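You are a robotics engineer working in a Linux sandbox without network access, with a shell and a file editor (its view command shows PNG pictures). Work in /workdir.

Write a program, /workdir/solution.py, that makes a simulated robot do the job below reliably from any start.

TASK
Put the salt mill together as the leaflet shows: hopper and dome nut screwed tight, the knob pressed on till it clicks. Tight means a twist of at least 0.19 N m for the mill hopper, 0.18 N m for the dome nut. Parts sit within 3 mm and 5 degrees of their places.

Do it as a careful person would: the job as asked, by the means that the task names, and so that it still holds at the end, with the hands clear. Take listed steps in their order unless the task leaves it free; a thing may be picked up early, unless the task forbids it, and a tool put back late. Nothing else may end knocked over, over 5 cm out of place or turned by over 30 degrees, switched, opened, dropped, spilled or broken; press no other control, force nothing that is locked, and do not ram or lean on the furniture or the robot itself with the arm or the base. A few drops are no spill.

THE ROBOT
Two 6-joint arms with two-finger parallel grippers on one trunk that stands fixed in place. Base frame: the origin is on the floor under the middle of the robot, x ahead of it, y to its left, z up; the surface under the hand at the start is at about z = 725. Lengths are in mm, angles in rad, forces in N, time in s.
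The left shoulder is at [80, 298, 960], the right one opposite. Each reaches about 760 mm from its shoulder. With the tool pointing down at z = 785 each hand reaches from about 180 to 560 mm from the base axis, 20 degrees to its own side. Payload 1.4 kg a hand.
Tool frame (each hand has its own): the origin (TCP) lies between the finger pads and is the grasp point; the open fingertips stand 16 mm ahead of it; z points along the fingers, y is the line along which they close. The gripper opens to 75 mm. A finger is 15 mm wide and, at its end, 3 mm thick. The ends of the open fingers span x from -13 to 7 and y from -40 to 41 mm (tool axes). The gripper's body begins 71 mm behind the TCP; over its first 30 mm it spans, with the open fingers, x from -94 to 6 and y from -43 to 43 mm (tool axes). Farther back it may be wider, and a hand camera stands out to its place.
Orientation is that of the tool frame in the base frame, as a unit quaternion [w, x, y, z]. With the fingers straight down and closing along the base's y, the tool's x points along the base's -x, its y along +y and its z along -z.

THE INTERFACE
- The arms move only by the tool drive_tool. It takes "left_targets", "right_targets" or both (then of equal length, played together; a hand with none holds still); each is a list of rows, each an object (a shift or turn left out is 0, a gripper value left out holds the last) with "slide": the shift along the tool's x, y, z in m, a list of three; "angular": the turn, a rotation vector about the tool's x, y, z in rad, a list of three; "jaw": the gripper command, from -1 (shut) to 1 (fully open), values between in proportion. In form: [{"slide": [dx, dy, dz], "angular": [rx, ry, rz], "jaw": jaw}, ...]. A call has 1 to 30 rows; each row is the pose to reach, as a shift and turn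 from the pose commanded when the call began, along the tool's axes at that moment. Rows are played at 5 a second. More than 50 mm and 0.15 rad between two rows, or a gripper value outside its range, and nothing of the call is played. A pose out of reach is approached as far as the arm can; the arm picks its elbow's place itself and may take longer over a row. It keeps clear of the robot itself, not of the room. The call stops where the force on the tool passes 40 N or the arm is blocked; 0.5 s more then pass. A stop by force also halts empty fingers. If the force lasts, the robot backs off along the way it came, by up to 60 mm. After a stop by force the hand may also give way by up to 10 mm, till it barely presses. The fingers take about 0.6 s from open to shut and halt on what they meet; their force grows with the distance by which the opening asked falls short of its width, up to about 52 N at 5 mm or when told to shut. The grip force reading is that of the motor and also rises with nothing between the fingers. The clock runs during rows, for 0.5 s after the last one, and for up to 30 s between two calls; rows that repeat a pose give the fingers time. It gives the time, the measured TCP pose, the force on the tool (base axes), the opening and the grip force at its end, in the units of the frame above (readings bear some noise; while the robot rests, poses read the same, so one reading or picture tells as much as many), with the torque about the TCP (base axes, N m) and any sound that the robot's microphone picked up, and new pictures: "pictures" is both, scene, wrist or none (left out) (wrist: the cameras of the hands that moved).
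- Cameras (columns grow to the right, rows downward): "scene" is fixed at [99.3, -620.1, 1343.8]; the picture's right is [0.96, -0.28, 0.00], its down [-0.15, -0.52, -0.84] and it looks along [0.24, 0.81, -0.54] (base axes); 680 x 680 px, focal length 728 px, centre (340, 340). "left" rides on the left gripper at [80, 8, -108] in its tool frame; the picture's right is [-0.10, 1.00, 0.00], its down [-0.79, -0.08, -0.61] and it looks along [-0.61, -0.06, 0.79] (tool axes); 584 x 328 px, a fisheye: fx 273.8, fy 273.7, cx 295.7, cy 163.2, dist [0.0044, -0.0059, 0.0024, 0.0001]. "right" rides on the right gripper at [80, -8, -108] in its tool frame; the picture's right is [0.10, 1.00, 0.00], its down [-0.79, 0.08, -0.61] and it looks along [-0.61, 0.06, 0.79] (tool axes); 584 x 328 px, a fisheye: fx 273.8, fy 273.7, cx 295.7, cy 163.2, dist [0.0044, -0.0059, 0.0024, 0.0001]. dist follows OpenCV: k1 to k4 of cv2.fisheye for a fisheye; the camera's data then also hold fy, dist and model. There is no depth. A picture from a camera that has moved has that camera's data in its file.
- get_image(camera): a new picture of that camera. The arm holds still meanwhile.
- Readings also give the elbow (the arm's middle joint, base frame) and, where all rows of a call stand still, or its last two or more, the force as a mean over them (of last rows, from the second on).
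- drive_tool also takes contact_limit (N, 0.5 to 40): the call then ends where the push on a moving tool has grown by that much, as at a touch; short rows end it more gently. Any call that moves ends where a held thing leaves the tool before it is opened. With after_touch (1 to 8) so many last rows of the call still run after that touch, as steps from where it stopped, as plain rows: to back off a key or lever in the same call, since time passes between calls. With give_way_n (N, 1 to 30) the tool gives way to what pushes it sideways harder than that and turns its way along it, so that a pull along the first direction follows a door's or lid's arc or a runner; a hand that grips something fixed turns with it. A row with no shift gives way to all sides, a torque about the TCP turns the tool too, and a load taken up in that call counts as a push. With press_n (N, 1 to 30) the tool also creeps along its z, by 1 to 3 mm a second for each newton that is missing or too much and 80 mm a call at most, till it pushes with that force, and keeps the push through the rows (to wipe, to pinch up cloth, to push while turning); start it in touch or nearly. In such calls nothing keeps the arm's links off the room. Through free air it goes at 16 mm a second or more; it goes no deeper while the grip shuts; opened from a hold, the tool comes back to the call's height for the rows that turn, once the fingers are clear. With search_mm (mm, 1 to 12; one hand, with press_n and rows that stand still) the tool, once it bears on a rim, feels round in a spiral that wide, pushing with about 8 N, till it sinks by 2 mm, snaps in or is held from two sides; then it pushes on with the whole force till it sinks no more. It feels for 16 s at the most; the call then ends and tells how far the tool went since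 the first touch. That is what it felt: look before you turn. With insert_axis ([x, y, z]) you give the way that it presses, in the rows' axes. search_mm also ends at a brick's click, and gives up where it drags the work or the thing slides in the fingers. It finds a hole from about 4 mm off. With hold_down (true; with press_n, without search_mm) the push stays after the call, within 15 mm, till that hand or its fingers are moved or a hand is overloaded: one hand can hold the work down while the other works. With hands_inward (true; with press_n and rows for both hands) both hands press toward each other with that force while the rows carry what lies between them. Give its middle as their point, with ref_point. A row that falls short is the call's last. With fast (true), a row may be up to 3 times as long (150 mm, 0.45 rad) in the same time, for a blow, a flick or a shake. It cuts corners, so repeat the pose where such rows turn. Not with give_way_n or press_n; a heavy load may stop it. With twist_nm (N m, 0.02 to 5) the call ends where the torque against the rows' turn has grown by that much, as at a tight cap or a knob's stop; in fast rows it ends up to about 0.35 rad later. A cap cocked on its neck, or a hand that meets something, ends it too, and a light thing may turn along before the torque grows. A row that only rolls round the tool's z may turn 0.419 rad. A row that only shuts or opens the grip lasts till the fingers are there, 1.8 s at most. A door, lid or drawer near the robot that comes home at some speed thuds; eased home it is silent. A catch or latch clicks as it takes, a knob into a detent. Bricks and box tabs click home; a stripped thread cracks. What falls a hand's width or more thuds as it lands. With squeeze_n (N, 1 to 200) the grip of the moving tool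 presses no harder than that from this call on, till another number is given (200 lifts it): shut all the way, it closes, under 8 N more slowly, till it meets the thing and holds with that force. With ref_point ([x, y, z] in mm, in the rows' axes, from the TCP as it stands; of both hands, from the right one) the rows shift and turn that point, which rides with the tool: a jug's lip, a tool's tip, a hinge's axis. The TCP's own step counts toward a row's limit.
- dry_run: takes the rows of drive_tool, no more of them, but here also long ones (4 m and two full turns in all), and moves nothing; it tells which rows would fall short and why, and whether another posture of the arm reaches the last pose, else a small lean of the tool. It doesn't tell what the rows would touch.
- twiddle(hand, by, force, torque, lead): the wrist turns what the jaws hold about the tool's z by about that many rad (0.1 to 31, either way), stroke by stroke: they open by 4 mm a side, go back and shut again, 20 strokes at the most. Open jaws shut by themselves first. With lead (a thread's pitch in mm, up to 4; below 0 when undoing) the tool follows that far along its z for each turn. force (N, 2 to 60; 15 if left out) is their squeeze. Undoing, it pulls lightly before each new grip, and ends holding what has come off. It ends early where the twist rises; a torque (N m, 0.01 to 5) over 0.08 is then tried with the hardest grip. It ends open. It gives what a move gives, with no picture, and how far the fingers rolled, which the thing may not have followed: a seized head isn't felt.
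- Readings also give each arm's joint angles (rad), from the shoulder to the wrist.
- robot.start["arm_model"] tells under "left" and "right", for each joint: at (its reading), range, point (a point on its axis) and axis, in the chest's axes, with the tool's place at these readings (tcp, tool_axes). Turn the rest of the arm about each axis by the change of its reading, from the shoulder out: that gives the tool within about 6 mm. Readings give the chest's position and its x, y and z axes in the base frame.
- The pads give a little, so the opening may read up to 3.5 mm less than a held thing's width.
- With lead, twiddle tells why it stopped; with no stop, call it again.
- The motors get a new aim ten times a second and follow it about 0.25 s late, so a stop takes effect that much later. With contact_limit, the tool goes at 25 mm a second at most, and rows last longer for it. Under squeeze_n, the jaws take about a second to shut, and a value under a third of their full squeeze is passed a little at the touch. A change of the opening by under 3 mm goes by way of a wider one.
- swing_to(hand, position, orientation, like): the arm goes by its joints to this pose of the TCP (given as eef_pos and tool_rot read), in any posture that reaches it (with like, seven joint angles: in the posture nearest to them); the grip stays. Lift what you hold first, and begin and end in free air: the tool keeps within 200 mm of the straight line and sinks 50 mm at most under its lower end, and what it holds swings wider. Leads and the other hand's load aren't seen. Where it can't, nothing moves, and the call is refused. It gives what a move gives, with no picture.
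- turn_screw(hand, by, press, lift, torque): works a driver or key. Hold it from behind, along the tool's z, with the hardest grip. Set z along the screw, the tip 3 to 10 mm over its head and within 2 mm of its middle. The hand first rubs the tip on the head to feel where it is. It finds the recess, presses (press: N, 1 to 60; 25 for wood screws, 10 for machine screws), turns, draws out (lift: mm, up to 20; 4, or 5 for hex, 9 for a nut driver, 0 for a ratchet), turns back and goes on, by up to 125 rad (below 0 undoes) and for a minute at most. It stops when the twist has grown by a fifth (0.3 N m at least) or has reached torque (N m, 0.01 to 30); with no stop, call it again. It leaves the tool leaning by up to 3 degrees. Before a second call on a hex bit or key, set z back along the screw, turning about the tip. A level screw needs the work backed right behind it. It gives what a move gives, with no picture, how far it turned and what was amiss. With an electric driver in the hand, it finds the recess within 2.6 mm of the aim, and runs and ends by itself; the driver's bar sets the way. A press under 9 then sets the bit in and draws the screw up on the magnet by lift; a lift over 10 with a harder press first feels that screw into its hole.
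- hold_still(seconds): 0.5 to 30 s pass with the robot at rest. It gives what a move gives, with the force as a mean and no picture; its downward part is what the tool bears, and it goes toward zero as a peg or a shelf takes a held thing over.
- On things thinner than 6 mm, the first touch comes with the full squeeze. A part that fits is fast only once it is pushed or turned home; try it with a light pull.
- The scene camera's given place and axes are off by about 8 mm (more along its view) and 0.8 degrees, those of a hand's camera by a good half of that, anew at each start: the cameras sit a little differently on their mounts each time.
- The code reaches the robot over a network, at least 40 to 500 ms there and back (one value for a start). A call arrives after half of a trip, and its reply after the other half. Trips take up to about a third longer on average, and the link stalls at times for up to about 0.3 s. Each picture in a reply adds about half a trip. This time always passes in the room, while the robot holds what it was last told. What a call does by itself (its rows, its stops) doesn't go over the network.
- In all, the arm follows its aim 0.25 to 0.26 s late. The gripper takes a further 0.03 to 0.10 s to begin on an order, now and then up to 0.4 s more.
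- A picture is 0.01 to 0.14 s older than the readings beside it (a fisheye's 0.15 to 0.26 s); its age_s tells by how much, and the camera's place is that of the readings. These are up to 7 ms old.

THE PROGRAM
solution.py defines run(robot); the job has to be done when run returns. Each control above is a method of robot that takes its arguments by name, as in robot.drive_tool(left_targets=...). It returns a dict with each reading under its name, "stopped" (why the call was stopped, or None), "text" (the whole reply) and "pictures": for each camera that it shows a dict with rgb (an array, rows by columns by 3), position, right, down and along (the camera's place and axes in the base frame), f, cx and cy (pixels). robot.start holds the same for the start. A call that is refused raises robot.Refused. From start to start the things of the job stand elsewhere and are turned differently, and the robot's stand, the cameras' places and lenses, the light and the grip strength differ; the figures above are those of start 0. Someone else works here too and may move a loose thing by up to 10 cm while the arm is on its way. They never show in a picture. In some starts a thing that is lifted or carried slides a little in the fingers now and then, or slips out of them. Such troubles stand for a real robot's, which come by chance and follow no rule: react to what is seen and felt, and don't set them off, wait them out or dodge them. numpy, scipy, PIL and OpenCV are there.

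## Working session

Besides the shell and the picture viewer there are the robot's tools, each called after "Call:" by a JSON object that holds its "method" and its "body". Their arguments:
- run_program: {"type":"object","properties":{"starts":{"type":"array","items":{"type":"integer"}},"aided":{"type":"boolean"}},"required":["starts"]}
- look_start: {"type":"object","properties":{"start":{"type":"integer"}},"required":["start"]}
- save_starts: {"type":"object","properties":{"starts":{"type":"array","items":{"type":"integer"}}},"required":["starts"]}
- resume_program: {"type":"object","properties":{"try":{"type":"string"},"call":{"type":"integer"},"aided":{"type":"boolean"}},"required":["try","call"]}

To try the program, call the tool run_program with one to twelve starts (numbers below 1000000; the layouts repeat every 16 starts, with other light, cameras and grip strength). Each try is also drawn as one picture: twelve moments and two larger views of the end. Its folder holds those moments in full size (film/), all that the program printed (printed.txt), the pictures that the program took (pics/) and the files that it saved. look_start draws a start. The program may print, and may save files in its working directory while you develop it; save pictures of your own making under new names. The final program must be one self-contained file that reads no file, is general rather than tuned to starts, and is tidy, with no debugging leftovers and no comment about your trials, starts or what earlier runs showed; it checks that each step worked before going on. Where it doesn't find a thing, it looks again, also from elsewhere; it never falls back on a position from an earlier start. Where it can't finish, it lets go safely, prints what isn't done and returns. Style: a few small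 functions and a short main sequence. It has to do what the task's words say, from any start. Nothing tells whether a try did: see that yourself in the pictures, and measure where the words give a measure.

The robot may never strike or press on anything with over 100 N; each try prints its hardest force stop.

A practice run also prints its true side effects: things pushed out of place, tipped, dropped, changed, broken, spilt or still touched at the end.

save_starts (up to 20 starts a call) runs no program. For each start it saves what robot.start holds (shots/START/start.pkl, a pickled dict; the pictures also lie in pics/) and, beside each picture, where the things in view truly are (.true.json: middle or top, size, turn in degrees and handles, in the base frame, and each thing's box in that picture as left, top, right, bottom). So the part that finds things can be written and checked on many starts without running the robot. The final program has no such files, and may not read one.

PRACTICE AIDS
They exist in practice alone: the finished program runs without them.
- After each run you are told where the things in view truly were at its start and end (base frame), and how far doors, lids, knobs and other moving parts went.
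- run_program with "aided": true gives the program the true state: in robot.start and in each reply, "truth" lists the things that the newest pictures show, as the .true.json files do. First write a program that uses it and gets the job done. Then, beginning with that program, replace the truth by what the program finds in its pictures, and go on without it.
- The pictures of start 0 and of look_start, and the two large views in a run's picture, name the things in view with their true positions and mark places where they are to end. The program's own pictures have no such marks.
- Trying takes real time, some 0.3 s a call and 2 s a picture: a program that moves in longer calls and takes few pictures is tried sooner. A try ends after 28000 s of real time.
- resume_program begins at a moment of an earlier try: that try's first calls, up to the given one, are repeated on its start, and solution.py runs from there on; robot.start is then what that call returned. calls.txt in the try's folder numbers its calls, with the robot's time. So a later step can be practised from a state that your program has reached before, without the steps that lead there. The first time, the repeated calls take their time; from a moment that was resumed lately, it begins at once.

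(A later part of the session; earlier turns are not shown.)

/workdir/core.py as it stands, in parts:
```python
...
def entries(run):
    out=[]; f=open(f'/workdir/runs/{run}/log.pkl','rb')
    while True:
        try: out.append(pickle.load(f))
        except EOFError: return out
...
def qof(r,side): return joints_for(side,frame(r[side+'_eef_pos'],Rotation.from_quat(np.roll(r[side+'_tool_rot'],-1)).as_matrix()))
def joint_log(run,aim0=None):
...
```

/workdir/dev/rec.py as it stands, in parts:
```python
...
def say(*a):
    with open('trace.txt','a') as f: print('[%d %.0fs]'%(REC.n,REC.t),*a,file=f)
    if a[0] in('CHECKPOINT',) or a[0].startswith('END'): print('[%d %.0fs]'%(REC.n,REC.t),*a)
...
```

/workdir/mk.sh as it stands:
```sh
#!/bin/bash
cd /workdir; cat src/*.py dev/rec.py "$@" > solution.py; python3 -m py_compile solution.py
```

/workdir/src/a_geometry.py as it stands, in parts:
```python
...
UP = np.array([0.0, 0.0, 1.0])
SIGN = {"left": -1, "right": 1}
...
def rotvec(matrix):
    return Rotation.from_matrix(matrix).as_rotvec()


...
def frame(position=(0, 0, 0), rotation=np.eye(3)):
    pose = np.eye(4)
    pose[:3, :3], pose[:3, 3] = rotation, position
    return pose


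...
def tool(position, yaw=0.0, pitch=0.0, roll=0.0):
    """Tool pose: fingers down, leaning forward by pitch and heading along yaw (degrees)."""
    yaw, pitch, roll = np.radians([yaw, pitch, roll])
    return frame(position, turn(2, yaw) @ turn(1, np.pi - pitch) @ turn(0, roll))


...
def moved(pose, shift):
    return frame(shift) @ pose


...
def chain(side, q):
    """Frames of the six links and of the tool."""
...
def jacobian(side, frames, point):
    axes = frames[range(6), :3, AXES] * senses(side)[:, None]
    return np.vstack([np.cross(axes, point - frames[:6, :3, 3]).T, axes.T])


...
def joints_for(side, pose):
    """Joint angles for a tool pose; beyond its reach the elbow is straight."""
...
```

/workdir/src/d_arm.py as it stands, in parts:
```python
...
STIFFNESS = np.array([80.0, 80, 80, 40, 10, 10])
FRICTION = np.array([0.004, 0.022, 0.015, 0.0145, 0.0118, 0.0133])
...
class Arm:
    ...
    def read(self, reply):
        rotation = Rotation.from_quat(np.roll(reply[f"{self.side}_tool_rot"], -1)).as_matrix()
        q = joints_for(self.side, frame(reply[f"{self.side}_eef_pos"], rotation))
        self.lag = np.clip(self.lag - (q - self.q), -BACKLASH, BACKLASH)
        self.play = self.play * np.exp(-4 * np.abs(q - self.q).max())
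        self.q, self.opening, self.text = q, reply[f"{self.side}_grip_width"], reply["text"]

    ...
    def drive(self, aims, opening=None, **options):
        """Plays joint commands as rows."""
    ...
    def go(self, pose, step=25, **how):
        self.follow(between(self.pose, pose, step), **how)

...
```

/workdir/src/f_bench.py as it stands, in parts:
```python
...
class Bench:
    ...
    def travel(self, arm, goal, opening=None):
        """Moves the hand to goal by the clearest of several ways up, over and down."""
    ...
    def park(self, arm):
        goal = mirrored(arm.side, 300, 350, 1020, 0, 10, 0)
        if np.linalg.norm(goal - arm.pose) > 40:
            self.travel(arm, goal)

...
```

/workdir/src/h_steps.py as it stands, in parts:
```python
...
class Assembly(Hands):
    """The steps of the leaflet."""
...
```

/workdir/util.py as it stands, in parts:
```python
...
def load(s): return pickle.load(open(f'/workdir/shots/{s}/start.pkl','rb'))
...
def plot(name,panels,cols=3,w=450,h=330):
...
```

```bash
cd /workdir; cat > t.py <<'E'
from core import *
np.set_printoptions(precision=1,suppress=True,linewidth=220)
d=pickle.load(open('runs/013_start3/ck_365.pkl','rb'))
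J=joint_log('014_start3',{s:d['arms'][s]['aim'] for s in SIGN})
prev=None
for j in J:
    if j['n']<399 or j['n']>415: continue
    r=j['e']['reply']; ja=np.array(r['left_joint angles']); 
    if prev is not None: print(j['n'],'%.1f'%r['time_s'],(ja-prev)*1e3,(j['q']-j['q0'])*1e3, r['left_force'], r['left_torque'])
    prev=ja
print(J[-3]['e']['reply']['text'])
print({k:v for k,v in J[-3]['e']['reply'].items() if k not in('text','truth')})
E
python3 t.py
```

```text
400 916.2 [-323. -119.    0. -489.  585.   87.  227.] [-322.4 -120.  -484.6  583.4   84.3  225.9] [9.7, -6.0, 2.0] [0.02, 0.07, -0.07]
401 919.1 [  0. -12.   0.  52. -42. -12.   1.] [  0.7  -9.2  46.5 -38.8  -9.7   2.3] [9.4, -5.7, 2.1] [0.13, 0.02, -0.05]
403 922.7 [   0.  -77.    0.  161. -120.   -7.   -3.] [   0.1  -78.1  161.9 -120.8   -6.4   -3.1] [7.2, -6.1, 1.4] [0.05, 0.06, 0.06]
404 924.1 [ -2.   0.   0. -12.  12.   3.  -5.] [ -1.5  -0.9 -10.3  10.7   3.4  -4.2] [-0.3, 0.7, -4.0] [-0.05, -0.03, 0.07]
405 925.5 [ 0. -9.  0.  0. -7.  2.  1.] [-1.1 -9.3  1.5 -7.6 -1.   0.4] [-0.7, 0.7, -2.3] [0.01, 0.04, -0.06]
406 926.8 [ 2.  2.  0. -2.  0.  2.  0.] [ 1.9  5.2 -7.4  5.5  3.4 -0.7] [-3.7, 2.5, -0.7] [-0.03, 0.02, -0.04]
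407 928.3 [ 1.  2.  0. 10.  0.  0.  0.] [ 2.3 -1.9 15.1 -4.6 -0.3  1. ] [0.5, -0.5, 2.3] [0.02, 0.08, -0.07]
409 931.7 [  0.  -4.   0.  32. -19. -14.  13.] [  0.1  -5.   34.  -22.5 -15.4  11.4] [8.1, -5.2, 0.6] [0.1, 0.02, -0.07]
410 933.0 [  0. -12.   0. -11.   7.   2.  -2.] [  0.6 -10.7  -9.4   8.7   4.2  -0.7] [4.8, -2.5, -1.4] [-0.07, 0.01, 0.04]
411 934.3 [  0.   0.   0.  -8.   0.   3. -11.] [ -0.8   1.7 -14.5   3.2   1.  -12. ] [0.7, -0.7, -2.8] [-0.02, 0.07, 0.08]
412 935.7 [ 2.  4.  0.  0. 14.  0.  2.] [ 0.7  4.9 -3.2 15.8  0.6  1.7] [-5.2, 3.4, -1.1] [-0.08, -0.02, -0.05]
413 937.2 [0. 1. 0. 1. 2. 7. 4.] [ 0.5 -0.5  5.5 -1.   5.8  3.9] [1.3, -0.8, 1.8] [0.02, 0.05, -0.07]
414 938.9 [  0.   0.   0.  14. -28.  -7.   1.] [ -0.8  -0.1  14.9 -27.9  -5.8   1.7] [1.8, -0.5, 3.3] [0.1, 0.03, -0.03]
415 940.6 [  0.   0.   0.   6. -28.  -5.   4.] [  0.9  -0.3   7.  -30.1  -3.3   4.4] [2.9, -1.3, 4.0] [0.07, 0.01, 0.0]
time_s: 958.2
left_eef_pos: [467.9, 24.5, 937.1]
left_tool_rot: [0.191, 0.223, 0.954, -0.063]
left_force: [2.7, -1.2, 0.9]
left_torque: [0.06, -0.01, -0.05]
left_grip_width: 24.7
left_grasp_force: 49.9
left_joint angles: [0.588, 0.679, 0.0, 1.094, 0.965, 1.587, 0.126]
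left_elbow: [215.0, 196.5, 1163.4]
right_eef_pos: [309.0, -339.3, 1023.5]
right_tool_rot: [0.102, 0.008, 0.995, 0.018]
right_force: [0.3, -0.8, 0.2]
right_torque: [0.02, 0.0, -0.02]
right_grip_width: 72.5
right_grasp_force: 0.0
right_joint angles: [-0.176, -0.077, 0.0, 1.71, 1.312, 1.501, -0.154]
right_elbow: [59.5, -299.9, 1223.0]
left joints allow a turn about the tool's z of: [2.269, -1.92]
chest position: [0.1, 0.1, 960.0]
chest axes: [[1.0, 0.0, 0.0], [0.0, 1.0, 0.0], [0.0, 0.0, 1.0]]
{'stopped': None, 'time_s': 958.2, 'left_eef_pos': [467.9, 24.5, 937.1], 'left_tool_rot': [0.191, 0.223, 0.954, -0.063], 'left_force': [2.7, -1.2, 0.9], 'left_torque': [0.06, -0.01, -0.05], 'left_grip_width': 24.7, 'left_grasp_force': 49.9, 'left_joint angles': [0.588, 0.679, 0.0, 1.094, 0.965, 1.587, 0.126], 'left_elbow': [215.0, 196.5, 1163.4], 'right_eef_pos': [309.0, -339.3, 1023.5], 'right_tool_rot': [0.102, 0.008, 0.995, 0.018], 'right_force': [0.3, -0.8, 0.2], 'right_torque': [0.02, 0.0, -0.02], 'right_grip_width': 72.5, 'right_grasp_force': 0.0, 'right_joint angles': [-0.176, -0.077, 0.0, 1.71, 1.312, 1.501, -0.154], 'right_elbow': [59.5, -299.9, 1223.0], "left joints allow a turn about the tool's z of": [2.269, -1.92], 'chest position': [0.1, 0.1, 960.0], 'chest axes': [[1.0, 0.0, 0.0], [0.0, 1.0, 0.0], [0.0, 0.0, 1.0]]}
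```

```bash
cd /workdir; cat > t.py <<'E'
from core import *
np.set_printoptions(precision=2,suppress=True,linewidth=220)
for run in ('011_start3','013_start3','014_start3','010_start1'):
  E=[e for e in entries(run) if e['kind']=='call' and 'left_eef_pos' in e['reply']]
  for s in SIGN:
    ja=np.array([np.delete(e['reply'][s+'_joint angles'],2) for e in E]); q=np.array([qof(e['reply'],s) for e in E])
    P=np.array([e['reply'][s+'_eef_pos'] for e in E]); 
    u=np.r_[True,np.abs(np.diff(P,axis=0)).max(1)>0]
    ja,q,P=ja[u],q[u],P[u]
    d=(ja-q)*1e3
    C=np.array([chain(s,a)[6] for a in ja]); C2=np.array([chain(s,a)[6] for a in q])
    dr=np.array([rotvec(a[:3,:3]@b[:3,:3].T) for a,b in zip(C,C2)])*1e3
    print(run,s,len(ja),'med',np.median(d,0),'sd',1.48*np.median(np.abs(d-np.median(d,0)),0),'pos',(C[:,:3,3]-P).mean(0),(C[:,:3,3]-P).std(0),'rot',dr.std(0))
E=[e for e in entries('014_start3') if e['kind']=='call' and 'left_eef_pos' in e['reply']]
for e in E[30:42]: r=e['reply']; print(r['right_eef_pos'],r['right_tool_rot'],r['right_joint angles'])
E
python3 t.py
```

```text
011_start3 left 214 med [-0.02 -0.1   0.1  -0.08  0.25  0.31] sd [0.7  1.23 1.59 1.62 1.07 1.21] pos [-0.    0.05  0.02] [0.26 0.25 0.3 ] rot [1.03 1.25 1.19]
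011_start3 right 198 med [-0.08 -0.06 -0.38  0.26 -0.15 -0.06] sd [0.92 0.91 1.37 1.58 0.96 1.18] pos [0.   0.   0.03] [0.25 0.27 0.28] rot [1.06 1.13 1.01]
013_start3 left 80 med [-0.03 -0.42  0.45 -0.19  0.24  0.1 ] sd [0.62 1.5  2.46 2.02 1.17 0.99] pos [-0.04  0.02 -0.01] [0.26 0.28 0.29] rot [1.15 1.3  1.28]
013_start3 right 62 med [-0.02  0.17 -0.72 -0.23  0.4   0.45] sd [0.52 1.25 0.76 1.27 0.65 1.42] pos [0.07 0.   0.05] [0.21 0.23 0.29] rot [1.12 1.34 1.11]
014_start3 left 51 med [ 0.02  0.15 -0.08  0.16  0.19  0.04] sd [0.62 1.12 2.01 1.93 1.22 0.83] pos [-0.    0.07 -0.07] [0.29 0.27 0.32] rot [0.96 1.1  0.98]
014_start3 right 12 med [ 0.01  0.09 -0.67 -0.13 -0.54 -0.87] sd [0.05 0.05 0.14 0.29 0.01 0.05] pos [ 0.21 -0.02  0.15] [0.01 0.05 0.12] rot [0.1  0.54 0.  ]
010_start1 left 40 med [-0.37 -0.03  0.05  0.09 -0.21 -0.04] sd [0.71 1.03 1.5  1.22 1.06 0.95] pos [0.03 0.07 0.01] [0.25 0.24 0.29] rot [1.27 1.55 1.08]
010_start1 right 41 med [ 0.01  0.11 -0.06 -0.38  0.51 -0.33] sd [0.71 0.91 1.23 1.   0.78 0.67] pos [ 0.11 -0.04 -0.04] [0.19 0.23 0.27] rot [0.95 1.18 0.98]
[309.0, -339.3, 1023.5] [0.102, 0.008, 0.995, 0.018] [-0.176, -0.077, 0.0, 1.71, 1.312, 1.501, -0.154]
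[309.0, -339.4, 1023.5] [0.102, 0.008, 0.995, 0.018] [-0.176, -0.077, 0.0, 1.71, 1.312, 1.501, -0.154]
[309.0, -339.4, 1023.5] [0.102, 0.008, 0.995, 0.018] [-0.176, -0.077, 0.0, 1.71, 1.312, 1.501, -0.154]
[309.0, -339.3, 1023.5] [0.102, 0.008, 0.995, 0.018] [-0.176, -0.077, 0.0, 1.71, 1.312, 1.501, -0.154]
[309.0, -339.3, 1023.5] [0.102, 0.008, 0.995, 0.018] [-0.176, -0.077, 0.0, 1.71, 1.312, 1.501, -0.154]
[309.0, -339.3, 1023.5] [0.102, 0.008, 0.995, 0.018] [-0.176, -0.077, 0.0, 1.71, 1.312, 1.501, -0.154]
[309.0, -339.4, 1023.5] [0.102, 0.008, 0.995, 0.018] [-0.176, -0.077, 0.0, 1.71, 1.312, 1.501, -0.154]
[309.0, -339.4, 1023.5] [0.102, 0.008, 0.995, 0.018] [-0.176, -0.077, 0.0, 1.71, 1.312, 1.501, -0.154]
[309.0, -339.3, 1023.5] [0.102, 0.008, 0.995, 0.018] [-0.176, -0.077, 0.0, 1.71, 1.312, 1.501, -0.154]
[309.0, -339.3, 1023.5] [0.102, 0.008, 0.995, 0.018] [-0.176, -0.077, 0.0, 1.71, 1.312, 1.501, -0.154]
[309.0, -339.3, 1023.5] [0.102, 0.008, 0.995, 0.018] [-0.176, -0.077, 0.0, 1.71, 1.312, 1.501, -0.154]
[309.0, -339.3, 1023.5] [0.102, 0.008, 0.995, 0.018] [-0.176, -0.077, 0.0, 1.71, 1.312, 1.501, -0.154]
```

```bash
cd /workdir; sed -i 's/^def qof(r,side): .*/def qof(r,side): return np.delete(r[side+"_joint angles"],2)/' core.py; cat > t.py <<'E'
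from core import *
np.set_printoptions(precision=0,suppress=True,linewidth=220)
d=pickle.load(open('runs/013_start3/ck_365.pkl','rb'))
J=joint_log('014_start3',{s:d['arms'][s]['aim'] for s in SIGN})
for j in J:
    if j['n']<391 or j['n']>415 or j['q0'] is None: continue
    r=j['e']['reply']; F=chain('left',j['q']); Jac=jacobian('left',F,F[6,:3,3])
    tau=-Jac.T@np.r_[np.array(r['left_force'])/1000,r['left_torque']]
    print(j['n'],len(j['aims']),'daim',(j['aims'][-1]-j['aim0'])*1e3,'dq',(j['q']-j['q0'])*1e3,'lead',(j['aims'][-1]-j['q'])*1e3,'byF',tau/STIFFNESS*1e3)
E
python3 t.py
```

```text
391 23 daim [ 314.  246.   63. -179.  -82. -218.] dq [ 311.  202.   31. -155. -103. -234.] lead [ 1. 27.  1. -7. 14.  8.] byF [-5. 16.  8.  0. 18. -1.]
393 4 daim [ -0.  50.  21. -70.   3.  -0.] dq [  2.  51.  23. -74.   9.   2.] lead [-1. 25. -1. -3.  9.  6.] byF [  6.   8.   2.  -5. -16.  10.]
394 3 daim [  0.  12. -26. -16. -28.   0.] dq [  0.  17. -16. -14.  -9.   0.] lead [ -1.  20. -11.  -5. -11.   6.] byF [  1.  -7. -29. -47.  -5.  -5.]
395 2 daim [  0.   0.   0.  31.  24. -16.] dq [ 0.  0.  0. 16.  4. -2.] lead [ -1.  20. -11.  10.  10.  -8.] byF [ -3.  -9. -28. -44.  13.  -7.]
396 2 daim [0. 0. 0. 7. 3. 0.] dq [0. 0. 0. 0. 3. 0.] lead [ -1.  20. -11.  17.  10.  -8.] byF [  2.   0. -14. -25.   2.  -4.]
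397 2 daim [-0.  0.  0. -0.  0. -0.] dq [ 0.  2. -5. 11.  0.  0.] lead [-1. 18. -6.  6. 10. -8.] byF [  2. -12. -34. -51.  -1.  -4.]
399 6 daim [  0. -87. -35.  77.   0.   0.] dq [  2. -33. -24.  76.   4.   0.] lead [ -3. -36. -17.   8.   6.  -8.] byF [ -2. -22. -12.  -2.  13.   1.]
400 22 daim [-321. -119. -458.  561.   84.  246.] dq [-323. -119. -489.  585.   87.  227.] lead [ -1. -36.  14. -16.   3.  12.] byF [ 1. 13. 34. 69. -1.  1.]
401 2 daim [ -0. -11.  47. -39. -28.  -0.] dq [  0. -12.  52. -42. -12.   1.] lead [ -1. -35.   8. -13. -13.  11.] byF [  2.  14.  35.  66. -15.   4.]
403 3 daim [  -0.  -68.  147. -115.   -3.  -29.] dq [   0.  -77.  161. -120.   -7.   -3.] lead [ -1. -26.  -5.  -8.  -9. -15.] byF [ -6.  10.  31.  56.  15. -15.]
404 2 daim [  0.  -3. -25.  25.  20.  -2.] dq [ -2.   0. -12.  12.   3.  -5.] lead [  1. -30. -18.   5.   8. -12.] byF [  3. -23. -16.  -7.  -8.  -5.]
405 2 daim [  4.  -2.  -4. -19.   3.  25.] dq [ 0. -9.  0. -7.  2.  1.] lead [  5. -23. -22.  -7.  10.  12.] byF [  0. -14. -12. -10.   0.   7.]
406 2 daim [ 2. 43. -6. 19.  2.  2.] dq [ 2.  2. -2.  0.  2.  0.] lead [  5.  18. -26.  12.   9.  14.] byF [ -0.  -5. -15. -28.   4.   5.]
407 2 daim [  2.   4.  30. -19.   0.   3.] dq [ 1.  2. 10.  0.  0.  0.] lead [ 6. 20. -6. -7.  9. 17.] byF [-2. 13. 10.  5.  8.  5.]
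409 2 daim [ -1. -56.  33. -17. -34.   4.] dq [  0.  -4.  32. -19. -14.  13.] lead [  5. -32.  -4.  -5. -11.   8.] byF [ 0.  6. 29. 57. -8.  5.]
410 2 daim [  0.  -6. -25.  24.  20. -23.] dq [  0. -12. -11.   7.   2.  -2.] lead [  5. -26. -18.  12.   8. -13.] byF [ 4. -7. 10. 31. -6. -6.]
411 2 daim [  0.   0.  -0. -27.   5.  -5.] dq [  0.   0.  -8.   0.   3. -11.] lead [  5. -26. -10. -15.  10.  -7.] byF [ -0. -17.  -8.   1.   5. -10.]
412 2 daim [ 0. 45. 20. 28.  2. 20.] dq [ 2.  4.  0. 14.  0.  2.] lead [ 3. 15. 10. -1. 13. 11.] byF [ -1.  -7. -21. -37.   8.   6.]
413 2 daim [  0.  -0.   8. -20.   2.   5.] dq [0. 1. 1. 2. 7. 4.] lead [  3.  14.  17. -23.   8.  12.] byF [-1. 10. 10. 10.  3.  6.]
414 4 daim [  0.   0.  18. -26. -24.   2.] dq [  0.   0.  14. -28.  -7.   1.] lead [  3.  14.  21. -21.  -9.  13.] byF [  3.  19.  16.  13. -14.   7.]
415 4 daim [  0.  -0.  13. -13.  -6.  -1.] dq [  0.   0.   6. -28.  -5.   4.] lead [  3.  14.  28.  -6. -10.   9.] byF [  3.  24.  24.  23. -13.   2.]
```

```bash
cd /workdir; python3 - <<'E'
import re
s=open('src/d_arm.py').read()
s=s.replace('''        rotation = Rotation.from_quat(np.roll(reply[f"{self.side}_tool_rot"], -1)).as_matrix()
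        q = joints_for(self.side, frame(reply[f"{self.side}_eef_pos"], rotation))
''','''        q = np.delete(reply[f"{self.side}_joint angles"], 2)
''')
open('src/d_arm.py','w').write(s)
E
cat > dev/x6.py <<'E'
def main(robot):
    b=Assembly(robot); a=b.arms['left']; b.park(b.arms['right'])
    g=tool((430,30,950),-35,25); b.travel(a,moved(g,20*UP)); a.go(g,5)
    checkpoint_free=a.q.copy(); q0=a.q.copy()
    base=[t for t in robot.start['truth'] if 'ale' in t['name']]
    mode=int(round(robot.start['left_eef_pos'][0]*10))%2
    say('mode',mode,robot.start['left_eef_pos'])
    for js in ([0,1,4,5],[2],[3]):
        e=np.zeros(6); e[js]=1; e[0]*=0.4
        a.drive([q0]*2)
        for d in [0.004]*14+[-0.004]*22: a.drive([a.aim+d*e])
    rng=np.random.default_rng(int(robot.start['left_eef_pos'][0]*10))
    for k in range(90):
        move=rng.random(6)<0.5
        a.drive([np.where(move,q0+rng.uniform(-1,1,6)*(FRICTION*1.3+0.01),a.aim)]*(1+k%2))
E
./mk.sh dev/x6.py
```

```text
(no output)
```

Call:
{"method": "run_program", "body": {"starts": [3,5], "aided": true}}

```text
start 3: the program ran to its end; ended at 247 s after 206 calls; force stops 0; side effects: none; picture: runs/015_start3/film.png
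truly, at the start (base frame, mm): mill drawer middle [377.0, 130.0, 746.0], turned -90.0 degrees; burr ring middle [521.0, 164.0, 735.0], turned -93.0 degrees; mill spindle middle [442.0, 223.0, 791.0], turned -79.0 degrees; hopper lid middle [363.0, -94.0, 737.0], turned -114.0 degrees; thrust collar middle [537.0, -201.0, 729.0], turned -24.0 degrees; mill crank middle [426.0, -209.0, 735.0], turned 19.0 degrees; mill hopper middle [354.0, 215.0, 752.0], turned 5.0 degrees; dome nut middle [304.0, 60.0, 735.0], turned -65.0 degrees; crank knob middle [326.0, -189.0, 742.0], turned -23.0 degrees; ale bottle middle [415.0, 440.0, 828.0], turned -82.0 degrees; handle end cap middle [330.0, 395.0, 734.0], turned -90.0 degrees; ale bottle middle [415.0, 340.0, 828.0], turned -104.0 degrees; ale bottle middle [520.0, 440.0, 828.0], turned -70.0 degrees; ale bottle middle [520.0, 340.0, 828.0], turned -95.0 degrees; caddy base middle [465.0, 615.0, 736.0], turned -90.0 degrees; salt mill base middle [500.0, 5.0, 766.0], turned -90.0 degrees
truly, at the end (base frame, mm): mill drawer middle [377.0, 130.0, 746.0], turned -90.0 degrees; burr ring middle [521.0, 164.0, 735.0], turned -93.0 degrees; mill spindle middle [442.0, 223.0, 791.0], turned -79.0 degrees; hopper lid middle [363.0, -94.0, 737.0], turned -114.0 degrees; thrust collar middle [537.0, -201.0, 729.0], turned -24.0 degrees; mill crank middle [426.0, -209.0, 735.0], turned 19.0 degrees; mill hopper middle [354.0, 215.0, 752.0], turned 5.0 degrees; dome nut middle [304.0, 60.0, 735.0], turned -65.0 degrees; crank knob middle [326.0, -189.0, 742.0], turned -23.0 degrees; salt mill base middle [500.0, 5.0, 766.0], turned -90.0 degrees; leaflet middle [676.0, -2.0, 830.0], turned -92.0 degrees; spindle rest middle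 [442.0, 223.0, 733.0], turned -79.0 degrees; ale bottle middle [415.0, 340.0, 828.0], turned -104.0 degrees; ale bottle middle [520.0, 340.0, 828.0], turned -95.0 degrees; serving bowl middle [735.0, -165.0, 1105.0], turned 90.0 degrees; linen tray middle [598.0, -487.0, 762.0], turned -90.0 degrees
[206 246s] END real 283 cpu 2

start 5: the program ran to its end; ended at 230 s after 206 calls; force stops 0; side effects: none; picture: runs/015_start5/film.png
truly, at the start (base frame, mm): mill drawer middle [346.0, 32.0, 746.0], turned 83.0 degrees; burr ring middle [527.0, 161.0, 735.0], turned -86.0 degrees; mill spindle middle [406.0, 151.0, 791.0], turned -91.0 degrees; hopper lid middle [492.0, -139.0, 737.0], turned -62.0 degrees; thrust collar middle [374.0, -248.0, 729.0], turned -37.0 degrees; mill crank middle [423.0, -163.0, 735.0], turned 90.0 degrees; mill hopper middle [317.0, 297.0, 752.0], turned 6.0 degrees; dome nut middle [335.0, -171.0, 735.0], turned 54.0 degrees; crank knob middle [385.0, -69.0, 742.0], turned -133.0 degrees; ale bottle middle [415.0, 440.0, 828.0], turned -82.0 degrees; handle end cap middle [330.0, 395.0, 734.0], turned -90.0 degrees; ale bottle middle [415.0, 340.0, 828.0], turned -104.0 degrees; salt mill base middle [500.0, 5.0, 766.0], turned -90.0 degrees; ale bottle middle [520.0, 440.0, 828.0], turned -70.0 degrees; ale bottle middle [520.0, 340.0, 828.0], turned -95.0 degrees; caddy base middle [465.0, 615.0, 736.0], turned -90.0 degrees
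truly, at the end (base frame, mm): mill drawer middle [346.0, 32.0, 746.0], turned 83.0 degrees; burr ring middle [527.0, 161.0, 735.0], turned -86.0 degrees; mill spindle middle [406.0, 151.0, 791.0], turned -91.0 degrees; hopper lid middle [492.0, -139.0, 737.0], turned -62.0 degrees; thrust collar middle [374.0, -248.0, 729.0], turned -37.0 degrees; mill crank middle [423.0, -163.0, 735.0], turned 90.0 degrees; mill hopper middle [317.0, 297.0, 752.0], turned 6.0 degrees; dome nut middle [335.0, -171.0, 735.0], turned 54.0 degrees; crank knob middle [385.0, -69.0, 742.0], turned -133.0 degrees; salt mill base middle [500.0, 5.0, 766.0], turned -90.0 degrees; spindle rest middle [406.0, 151.0, 733.0], turned -91.0 degrees; leaflet middle [667.0, 35.0, 830.0], turned -93.0 degrees; ale bottle middle [415.0, 340.0, 828.0], turned -104.0 degrees; ale bottle middle [520.0, 340.0, 828.0], turned -95.0 degrees; serving bowl middle [735.0, -165.0, 1105.0], turned 90.0 degrees; linen tray middle [598.0, -487.0, 762.0], turned -90.0 degrees
[206 230s] END real 272 cpu 3
```

```bash
cd /workdir; cat > t.py <<'E'
from core import *
np.set_printoptions(precision=0,suppress=True,linewidth=220)
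pan=[]
for run in ('015_start3','015_start5'):
    J=[j for j in joint_log(run) if j['side']=='left']
    J=J[-201:]
    A=np.array([j['aims'][-1] for j in J])*1e3; Q=np.array([j['q'] for j in J])*1e3
    for k,seg in ((0,0),(1,0),(2,1),(3,2),(4,0),(5,0)):
        s=slice(37*seg,37*seg+37); o=Q[s,k][0]
        pan.append((f'{run[-1]} j{k+1}',[(A[s,k]-o,Q[s,k]-o),(A[s,k]-o,A[s,k]-o)]))
    if run[-1]=='3':
      for i in range(0,111,2): print(i,A[i]-A[0],Q[i]-A[0])
plot('a',pan,3,450,300)
E
python3 t.py
```

```text
0 [0. 0. 0. 0. 0. 0.] [-2.  0. -0.  0. -2. -1.]
2 [ 3.  8.  0. -0.  8.  8.] [-2.  2. -0.  0. -2. -0.]
4 [ 6. 16.  0. -0. 16. 16.] [ 1.  2. -0.  0.  3. -0.]
6 [10. 24.  0. -0. 24. 24.] [ 3.  2. -0.  0. 12.  9.]
8 [13. 32.  0. -0. 32. 32.] [ 7. 13. -0.  0. 22. 21.]
10 [16. 40.  0. -0. 40. 40.] [10. 23. -0.  0. 29. 30.]
12 [19. 48.  0. -0. 48. 48.] [14. 35. -0.  0. 38. 41.]
14 [22. 56.  0. -0. 56. 56.] [17. 35. -0.  0. 45. 44.]
16 [19. 48.  0. -0. 48. 48.] [17. 35. -0.  0. 45. 44.]
18 [16. 40.  0. -0. 40. 40.] [17. 35. -0.  0. 45. 44.]
20 [13. 32.  0. -0. 32. 32.] [14. 35. -1.  0. 41. 44.]
22 [10. 24.  0. -0. 24. 24.] [12. 35. -0.  0. 33. 34.]
24 [ 6. 16.  0. -0. 16. 16.] [12. 34. -0.  0. 26. 32.]
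26 [ 3.  8.  0. -0.  8.  8.] [10. 34. -0.  0. 17. 21.]
28 [-0.  0.  0. -0. -0. -0.] [ 7. 20. -0.  0. 12.  9.]
30 [-3. -8.  0. -0. -8. -8.] [ 5. 20. -0.  0.  3.  7.]
32 [ -6. -16.   0.  -0. -16. -16.] [-4.  7. -1.  0. -9. -7.]
34 [-10. -24.   0.  -0. -24. -24.] [ -4.  -3.  -0.   0. -14. -15.]
36 [-13. -32.   0.  -0. -32. -32.] [ -7.  -5.  -1.   0. -23. -19.]
38 [-0. -0.  4. -0. -0. -0.] [ -2.  -3.   7.   0.  -9. -12.]
40 [-0.  0. 12. -0. -0. -0.] [ -2.  -3.   7.   0.  -7. -12.]
42 [-0.  0. 20. -0. -0. -0.] [ -2.  -3.   9.   0.  -7. -12.]
44 [-0.  0. 28. -0. -0. -0.] [ -2.  -3.  16.   0.  -7. -12.]
46 [-0.  0. 36. -0. -0. -0.] [ -0.  -3.  25.   0.  -7. -12.]
48 [-0.  0. 44. -0. -0. -0.] [ -0.  -3.  32.   0.  -7. -12.]
50 [-0.  0. 52. -0. -0. -0.] [ -2.  -3.  42.   0.  -7. -12.]
52 [-0.  0. 52. -0. -0. -0.] [ -2.  -3.  42.   0.  -7. -12.]
54 [-0. -0. 44. -0. -0. -0.] [ -2.  -3.  46.   0.  -7. -10.]
56 [-0. -0. 36. -0. -0. -0.] [ -2.  -3.  46.   0.  -7. -10.]
58 [-0. -0. 28. -0. -0. -0.] [ -0.  -3.  39.   0.  -7. -10.]
60 [-0. -0. 20. -0. -0. -0.] [ -4.  -3.  32.   0.  -7. -10.]
62 [-0. -0. 12. -0. -0. -0.] [ -2.  -1.  23.   0.  -7. -10.]
64 [-0. -0.  4. -0. -0. -0.] [ -2.  -1.  18.   0.  -7. -10.]
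66 [-0. -0. -4. -0. -0. -0.] [ -2.  -1.  11.   2.  -7. -10.]
68 [ -0.  -0. -12.  -0.  -0.  -0.] [-0. -3.  2.  2. -6. -8.]
70 [ -0.  -0. -20.  -0.  -0.  -0.] [ -2.  -1. -14.   2.  -6.  -8.]
72 [ -0.  -0. -28.  -0.  -0.  -0.] [ -0.  -1. -14.   0.  -6.  -8.]
74 [-0. -0.  0. -0. -0. -0.] [-2. -3. -8.  0. -6. -8.]
76 [-0. -0.  0.  8. -0. -0.] [-2. -3. -1.  0. -6. -8.]
78 [-0. -0.  0. 16. -0. -0.] [-0. -1. -1.  5. -6. -8.]
80 [-0. -0.  0. 24. -0. -0.] [-0. -3. -1.  7. -6. -8.]
82 [-0.  0.  0. 32. -0. -0.] [-0. -1. -1. 19. -6. -8.]
84 [-0. -0.  0. 40. -0. -0.] [-0. -3. -1. 24. -6. -8.]
86 [-0. -0.  0. 48. -0. -0.] [-0. -1. -1. 38. -6. -8.]
88 [-0. -0.  0. 56. -0. -0.] [-0. -3. -1. 38. -6. -8.]
90 [-0. -0.  0. 48. -0. -0.] [-0. -3. -0. 40. -6. -8.]
92 [-0. -0.  0. 40. -0. -0.] [-0. -3. -0. 40. -6. -8.]
94 [-0. -0.  0. 32. -0. -0.] [-0. -3. -0. 40. -6. -8.]
96 [-0. -0.  0. 24. -0. -0.] [-0. -1. -0. 40. -6. -8.]
98 [-0. -0.  0. 16. -0. -0.] [-2. -1. -0. 30. -6. -8.]
100 [-0. -0.  0.  8. -0. -0.] [-2. -1. -0. 21. -6. -8.]
102 [-0. -0.  0. -0. -0. -0.] [-0. -1. -0. 12. -6. -7.]
104 [-0. -0.  0. -8. -0. -0.] [-0. -1. -0.  3. -6. -7.]
106 [ -0.  -0.   0. -16.  -0.  -0.] [-0. -1. -0. -4. -6. -7.]
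108 [ -0.  -0.   0. -24.  -0.  -0.] [  1.  -1.  -0. -11.  -2.  -7.]
110 [ -0.  -0.   0. -32.  -0.  -0.] [ -2.  -1.  -1. -16.  -4.  -7.]
```

View /workdir/v/a.png

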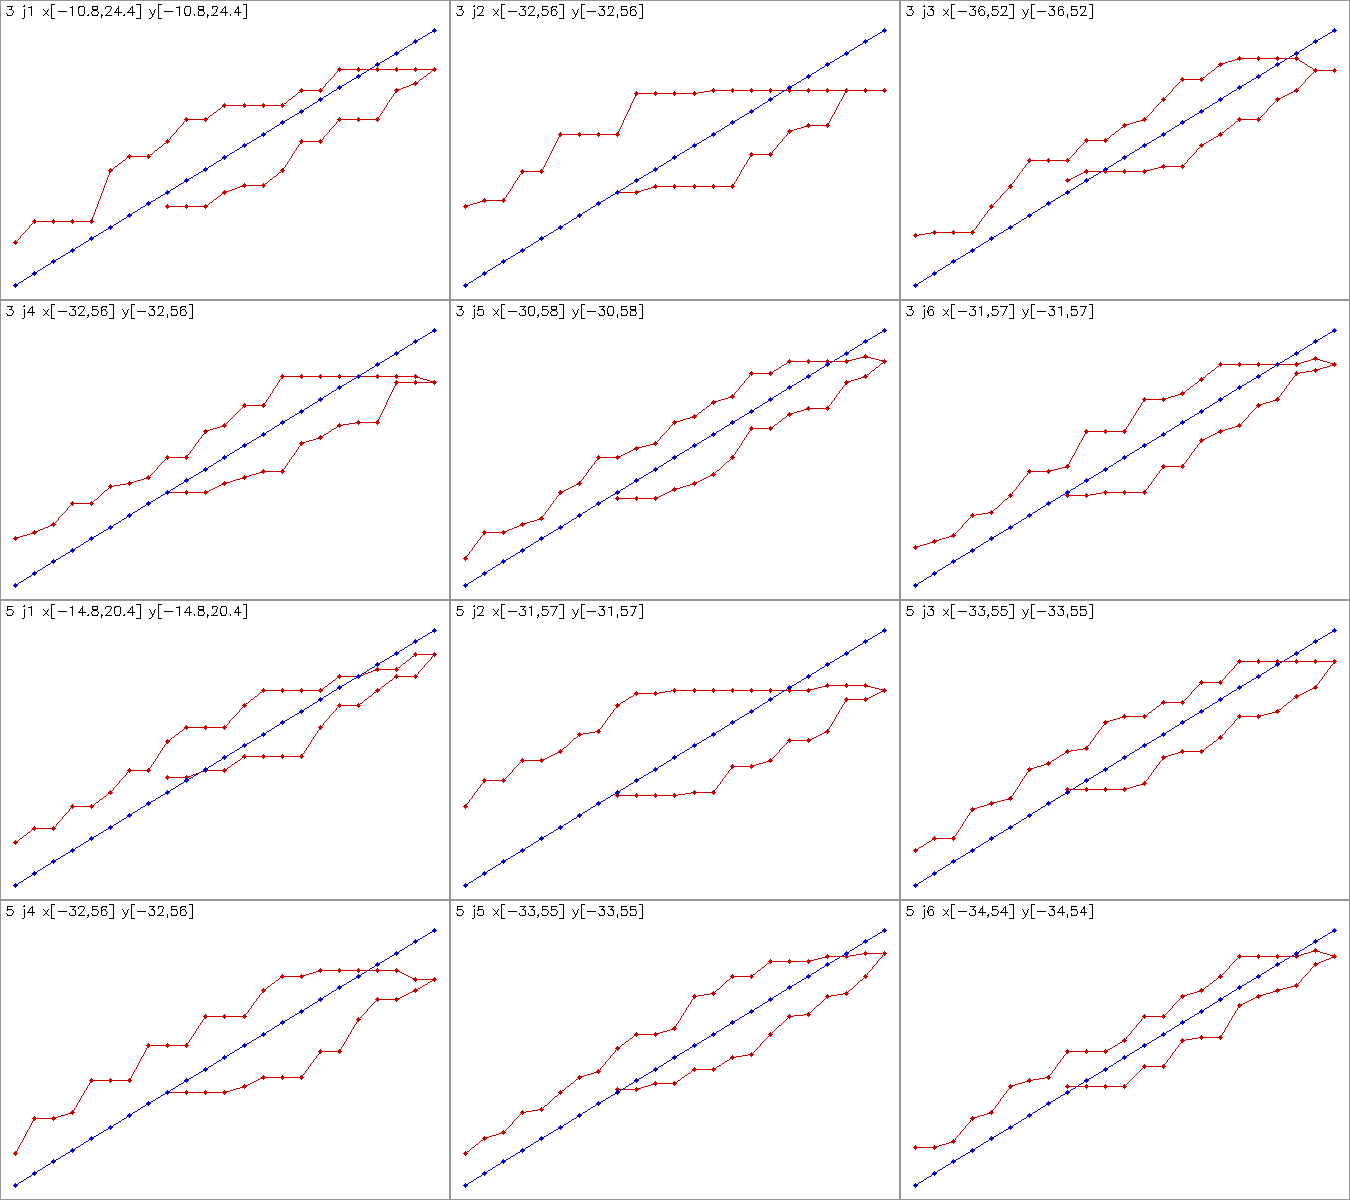

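```bash
cd /workdir; cat > t.py <<'E'
from core import *
np.set_printoptions(precision=2,suppress=True,linewidth=220)
pan=[]; D=[]
for run in ('015_start3','015_start5'):
    J=[j for j in joint_log(run) if j['side']=='left'][-90:]
    D.append((np.array([j['aims'][-1]-j['q0'] for j in J])*1e3,np.array([j['q']-j['q0'] for j in J])*1e3,np.array([j['aims'][-1]-j['aim0'] for j in J])*1e3,np.array([len(j['aims']) for j in J])))
for k in range(6):
    ser=[]
    for L,dq,da,n in D:
        m=np.abs(da[:,k])>0.5
        ser+= [(L[m,k],dq[m,k],0),(L[~m,k],dq[~m,k],0)]
    pan.append((f'j{k+1}',ser))
    for L,dq,da,n in D:
        m=np.abs(dq[:,k])>3
        X=np.c_[np.sign(dq[m,k]),np.ones(m.sum()),dq[m,k],np.delete(L[m]-dq[m],k,1)]; y=(L-dq)[m,k]
        c=np.linalg.lstsq(X,y,rcond=None)[0]; c2=np.linalg.lstsq(X[:,:3],y,rcond=None)[0]
        print(k+1,m.sum(),c,(y-X@c).std().round(1),'|',c2,(y-X[:,:3]@c2).std().round(1))
plot('a',pan,3,480,420)
E
python3 t.py
```

```text
1 31 [ 0.97  0.72  0.57  0.06  0.05  0.08 -0.02  0.02] 2.7 | [2.05 0.57 0.43] 3.0
1 37 [ 3.5  -0.53  0.09 -0.    0.01 -0.03  0.04 -0.02] 1.9 | [ 3.68 -0.52  0.09] 2.0
2 13 [25.11 -3.15 -0.39  0.02  0.06  0.43  0.28  0.09] 2.7 | [26.49 -0.74 -0.33] 4.4
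2 21 [18.53 -8.05  0.61  1.16 -0.18  0.09 -0.48  0.26] 7.5 | [18.55 -7.96  0.45] 9.6
3 33 [11.01 -2.15  0.01 -0.02 -0.06 -0.37  0.01  0.01] 6.4 | [ 9.95 -1.72  0.07] 7.8
3 30 [13.62 -0.89 -0.28 -0.08 -0.04 -0.17  0.29  0.09] 3.4 | [12.81  0.31 -0.2 ] 4.9
4 35 [ 7.92  0.61  0.34 -0.18 -0.1  -0.12 -0.01  0.02] 6.1 | [8.37 1.14 0.34] 6.5
4 29 [ 6.59 -1.31  0.53 -0.64 -0.16 -0.05 -0.21 -0.16] 7.3 | [10.37 -0.61  0.32] 8.1
5 37 [ 7.69 -0.63  0.26  0.15  0.03 -0.07 -0.1   0.06] 3.8 | [ 7.85 -0.24  0.3 ] 4.1
5 24 [ 6.66  0.28  0.61  0.04  0.02  0.    0.03 -0.12] 3.3 | [ 6.96 -0.12  0.55] 3.4
6 32 [11.68  1.55  0.06  0.11 -0.01  0.05  0.05  0.05] 2.8 | [10.55  1.81  0.13] 3.0
6 33 [ 6.03 -0.21  0.28  0.04 -0.    0.01 -0.03  0.09] 2.7 | [ 6.05 -0.24  0.29] 2.9
```

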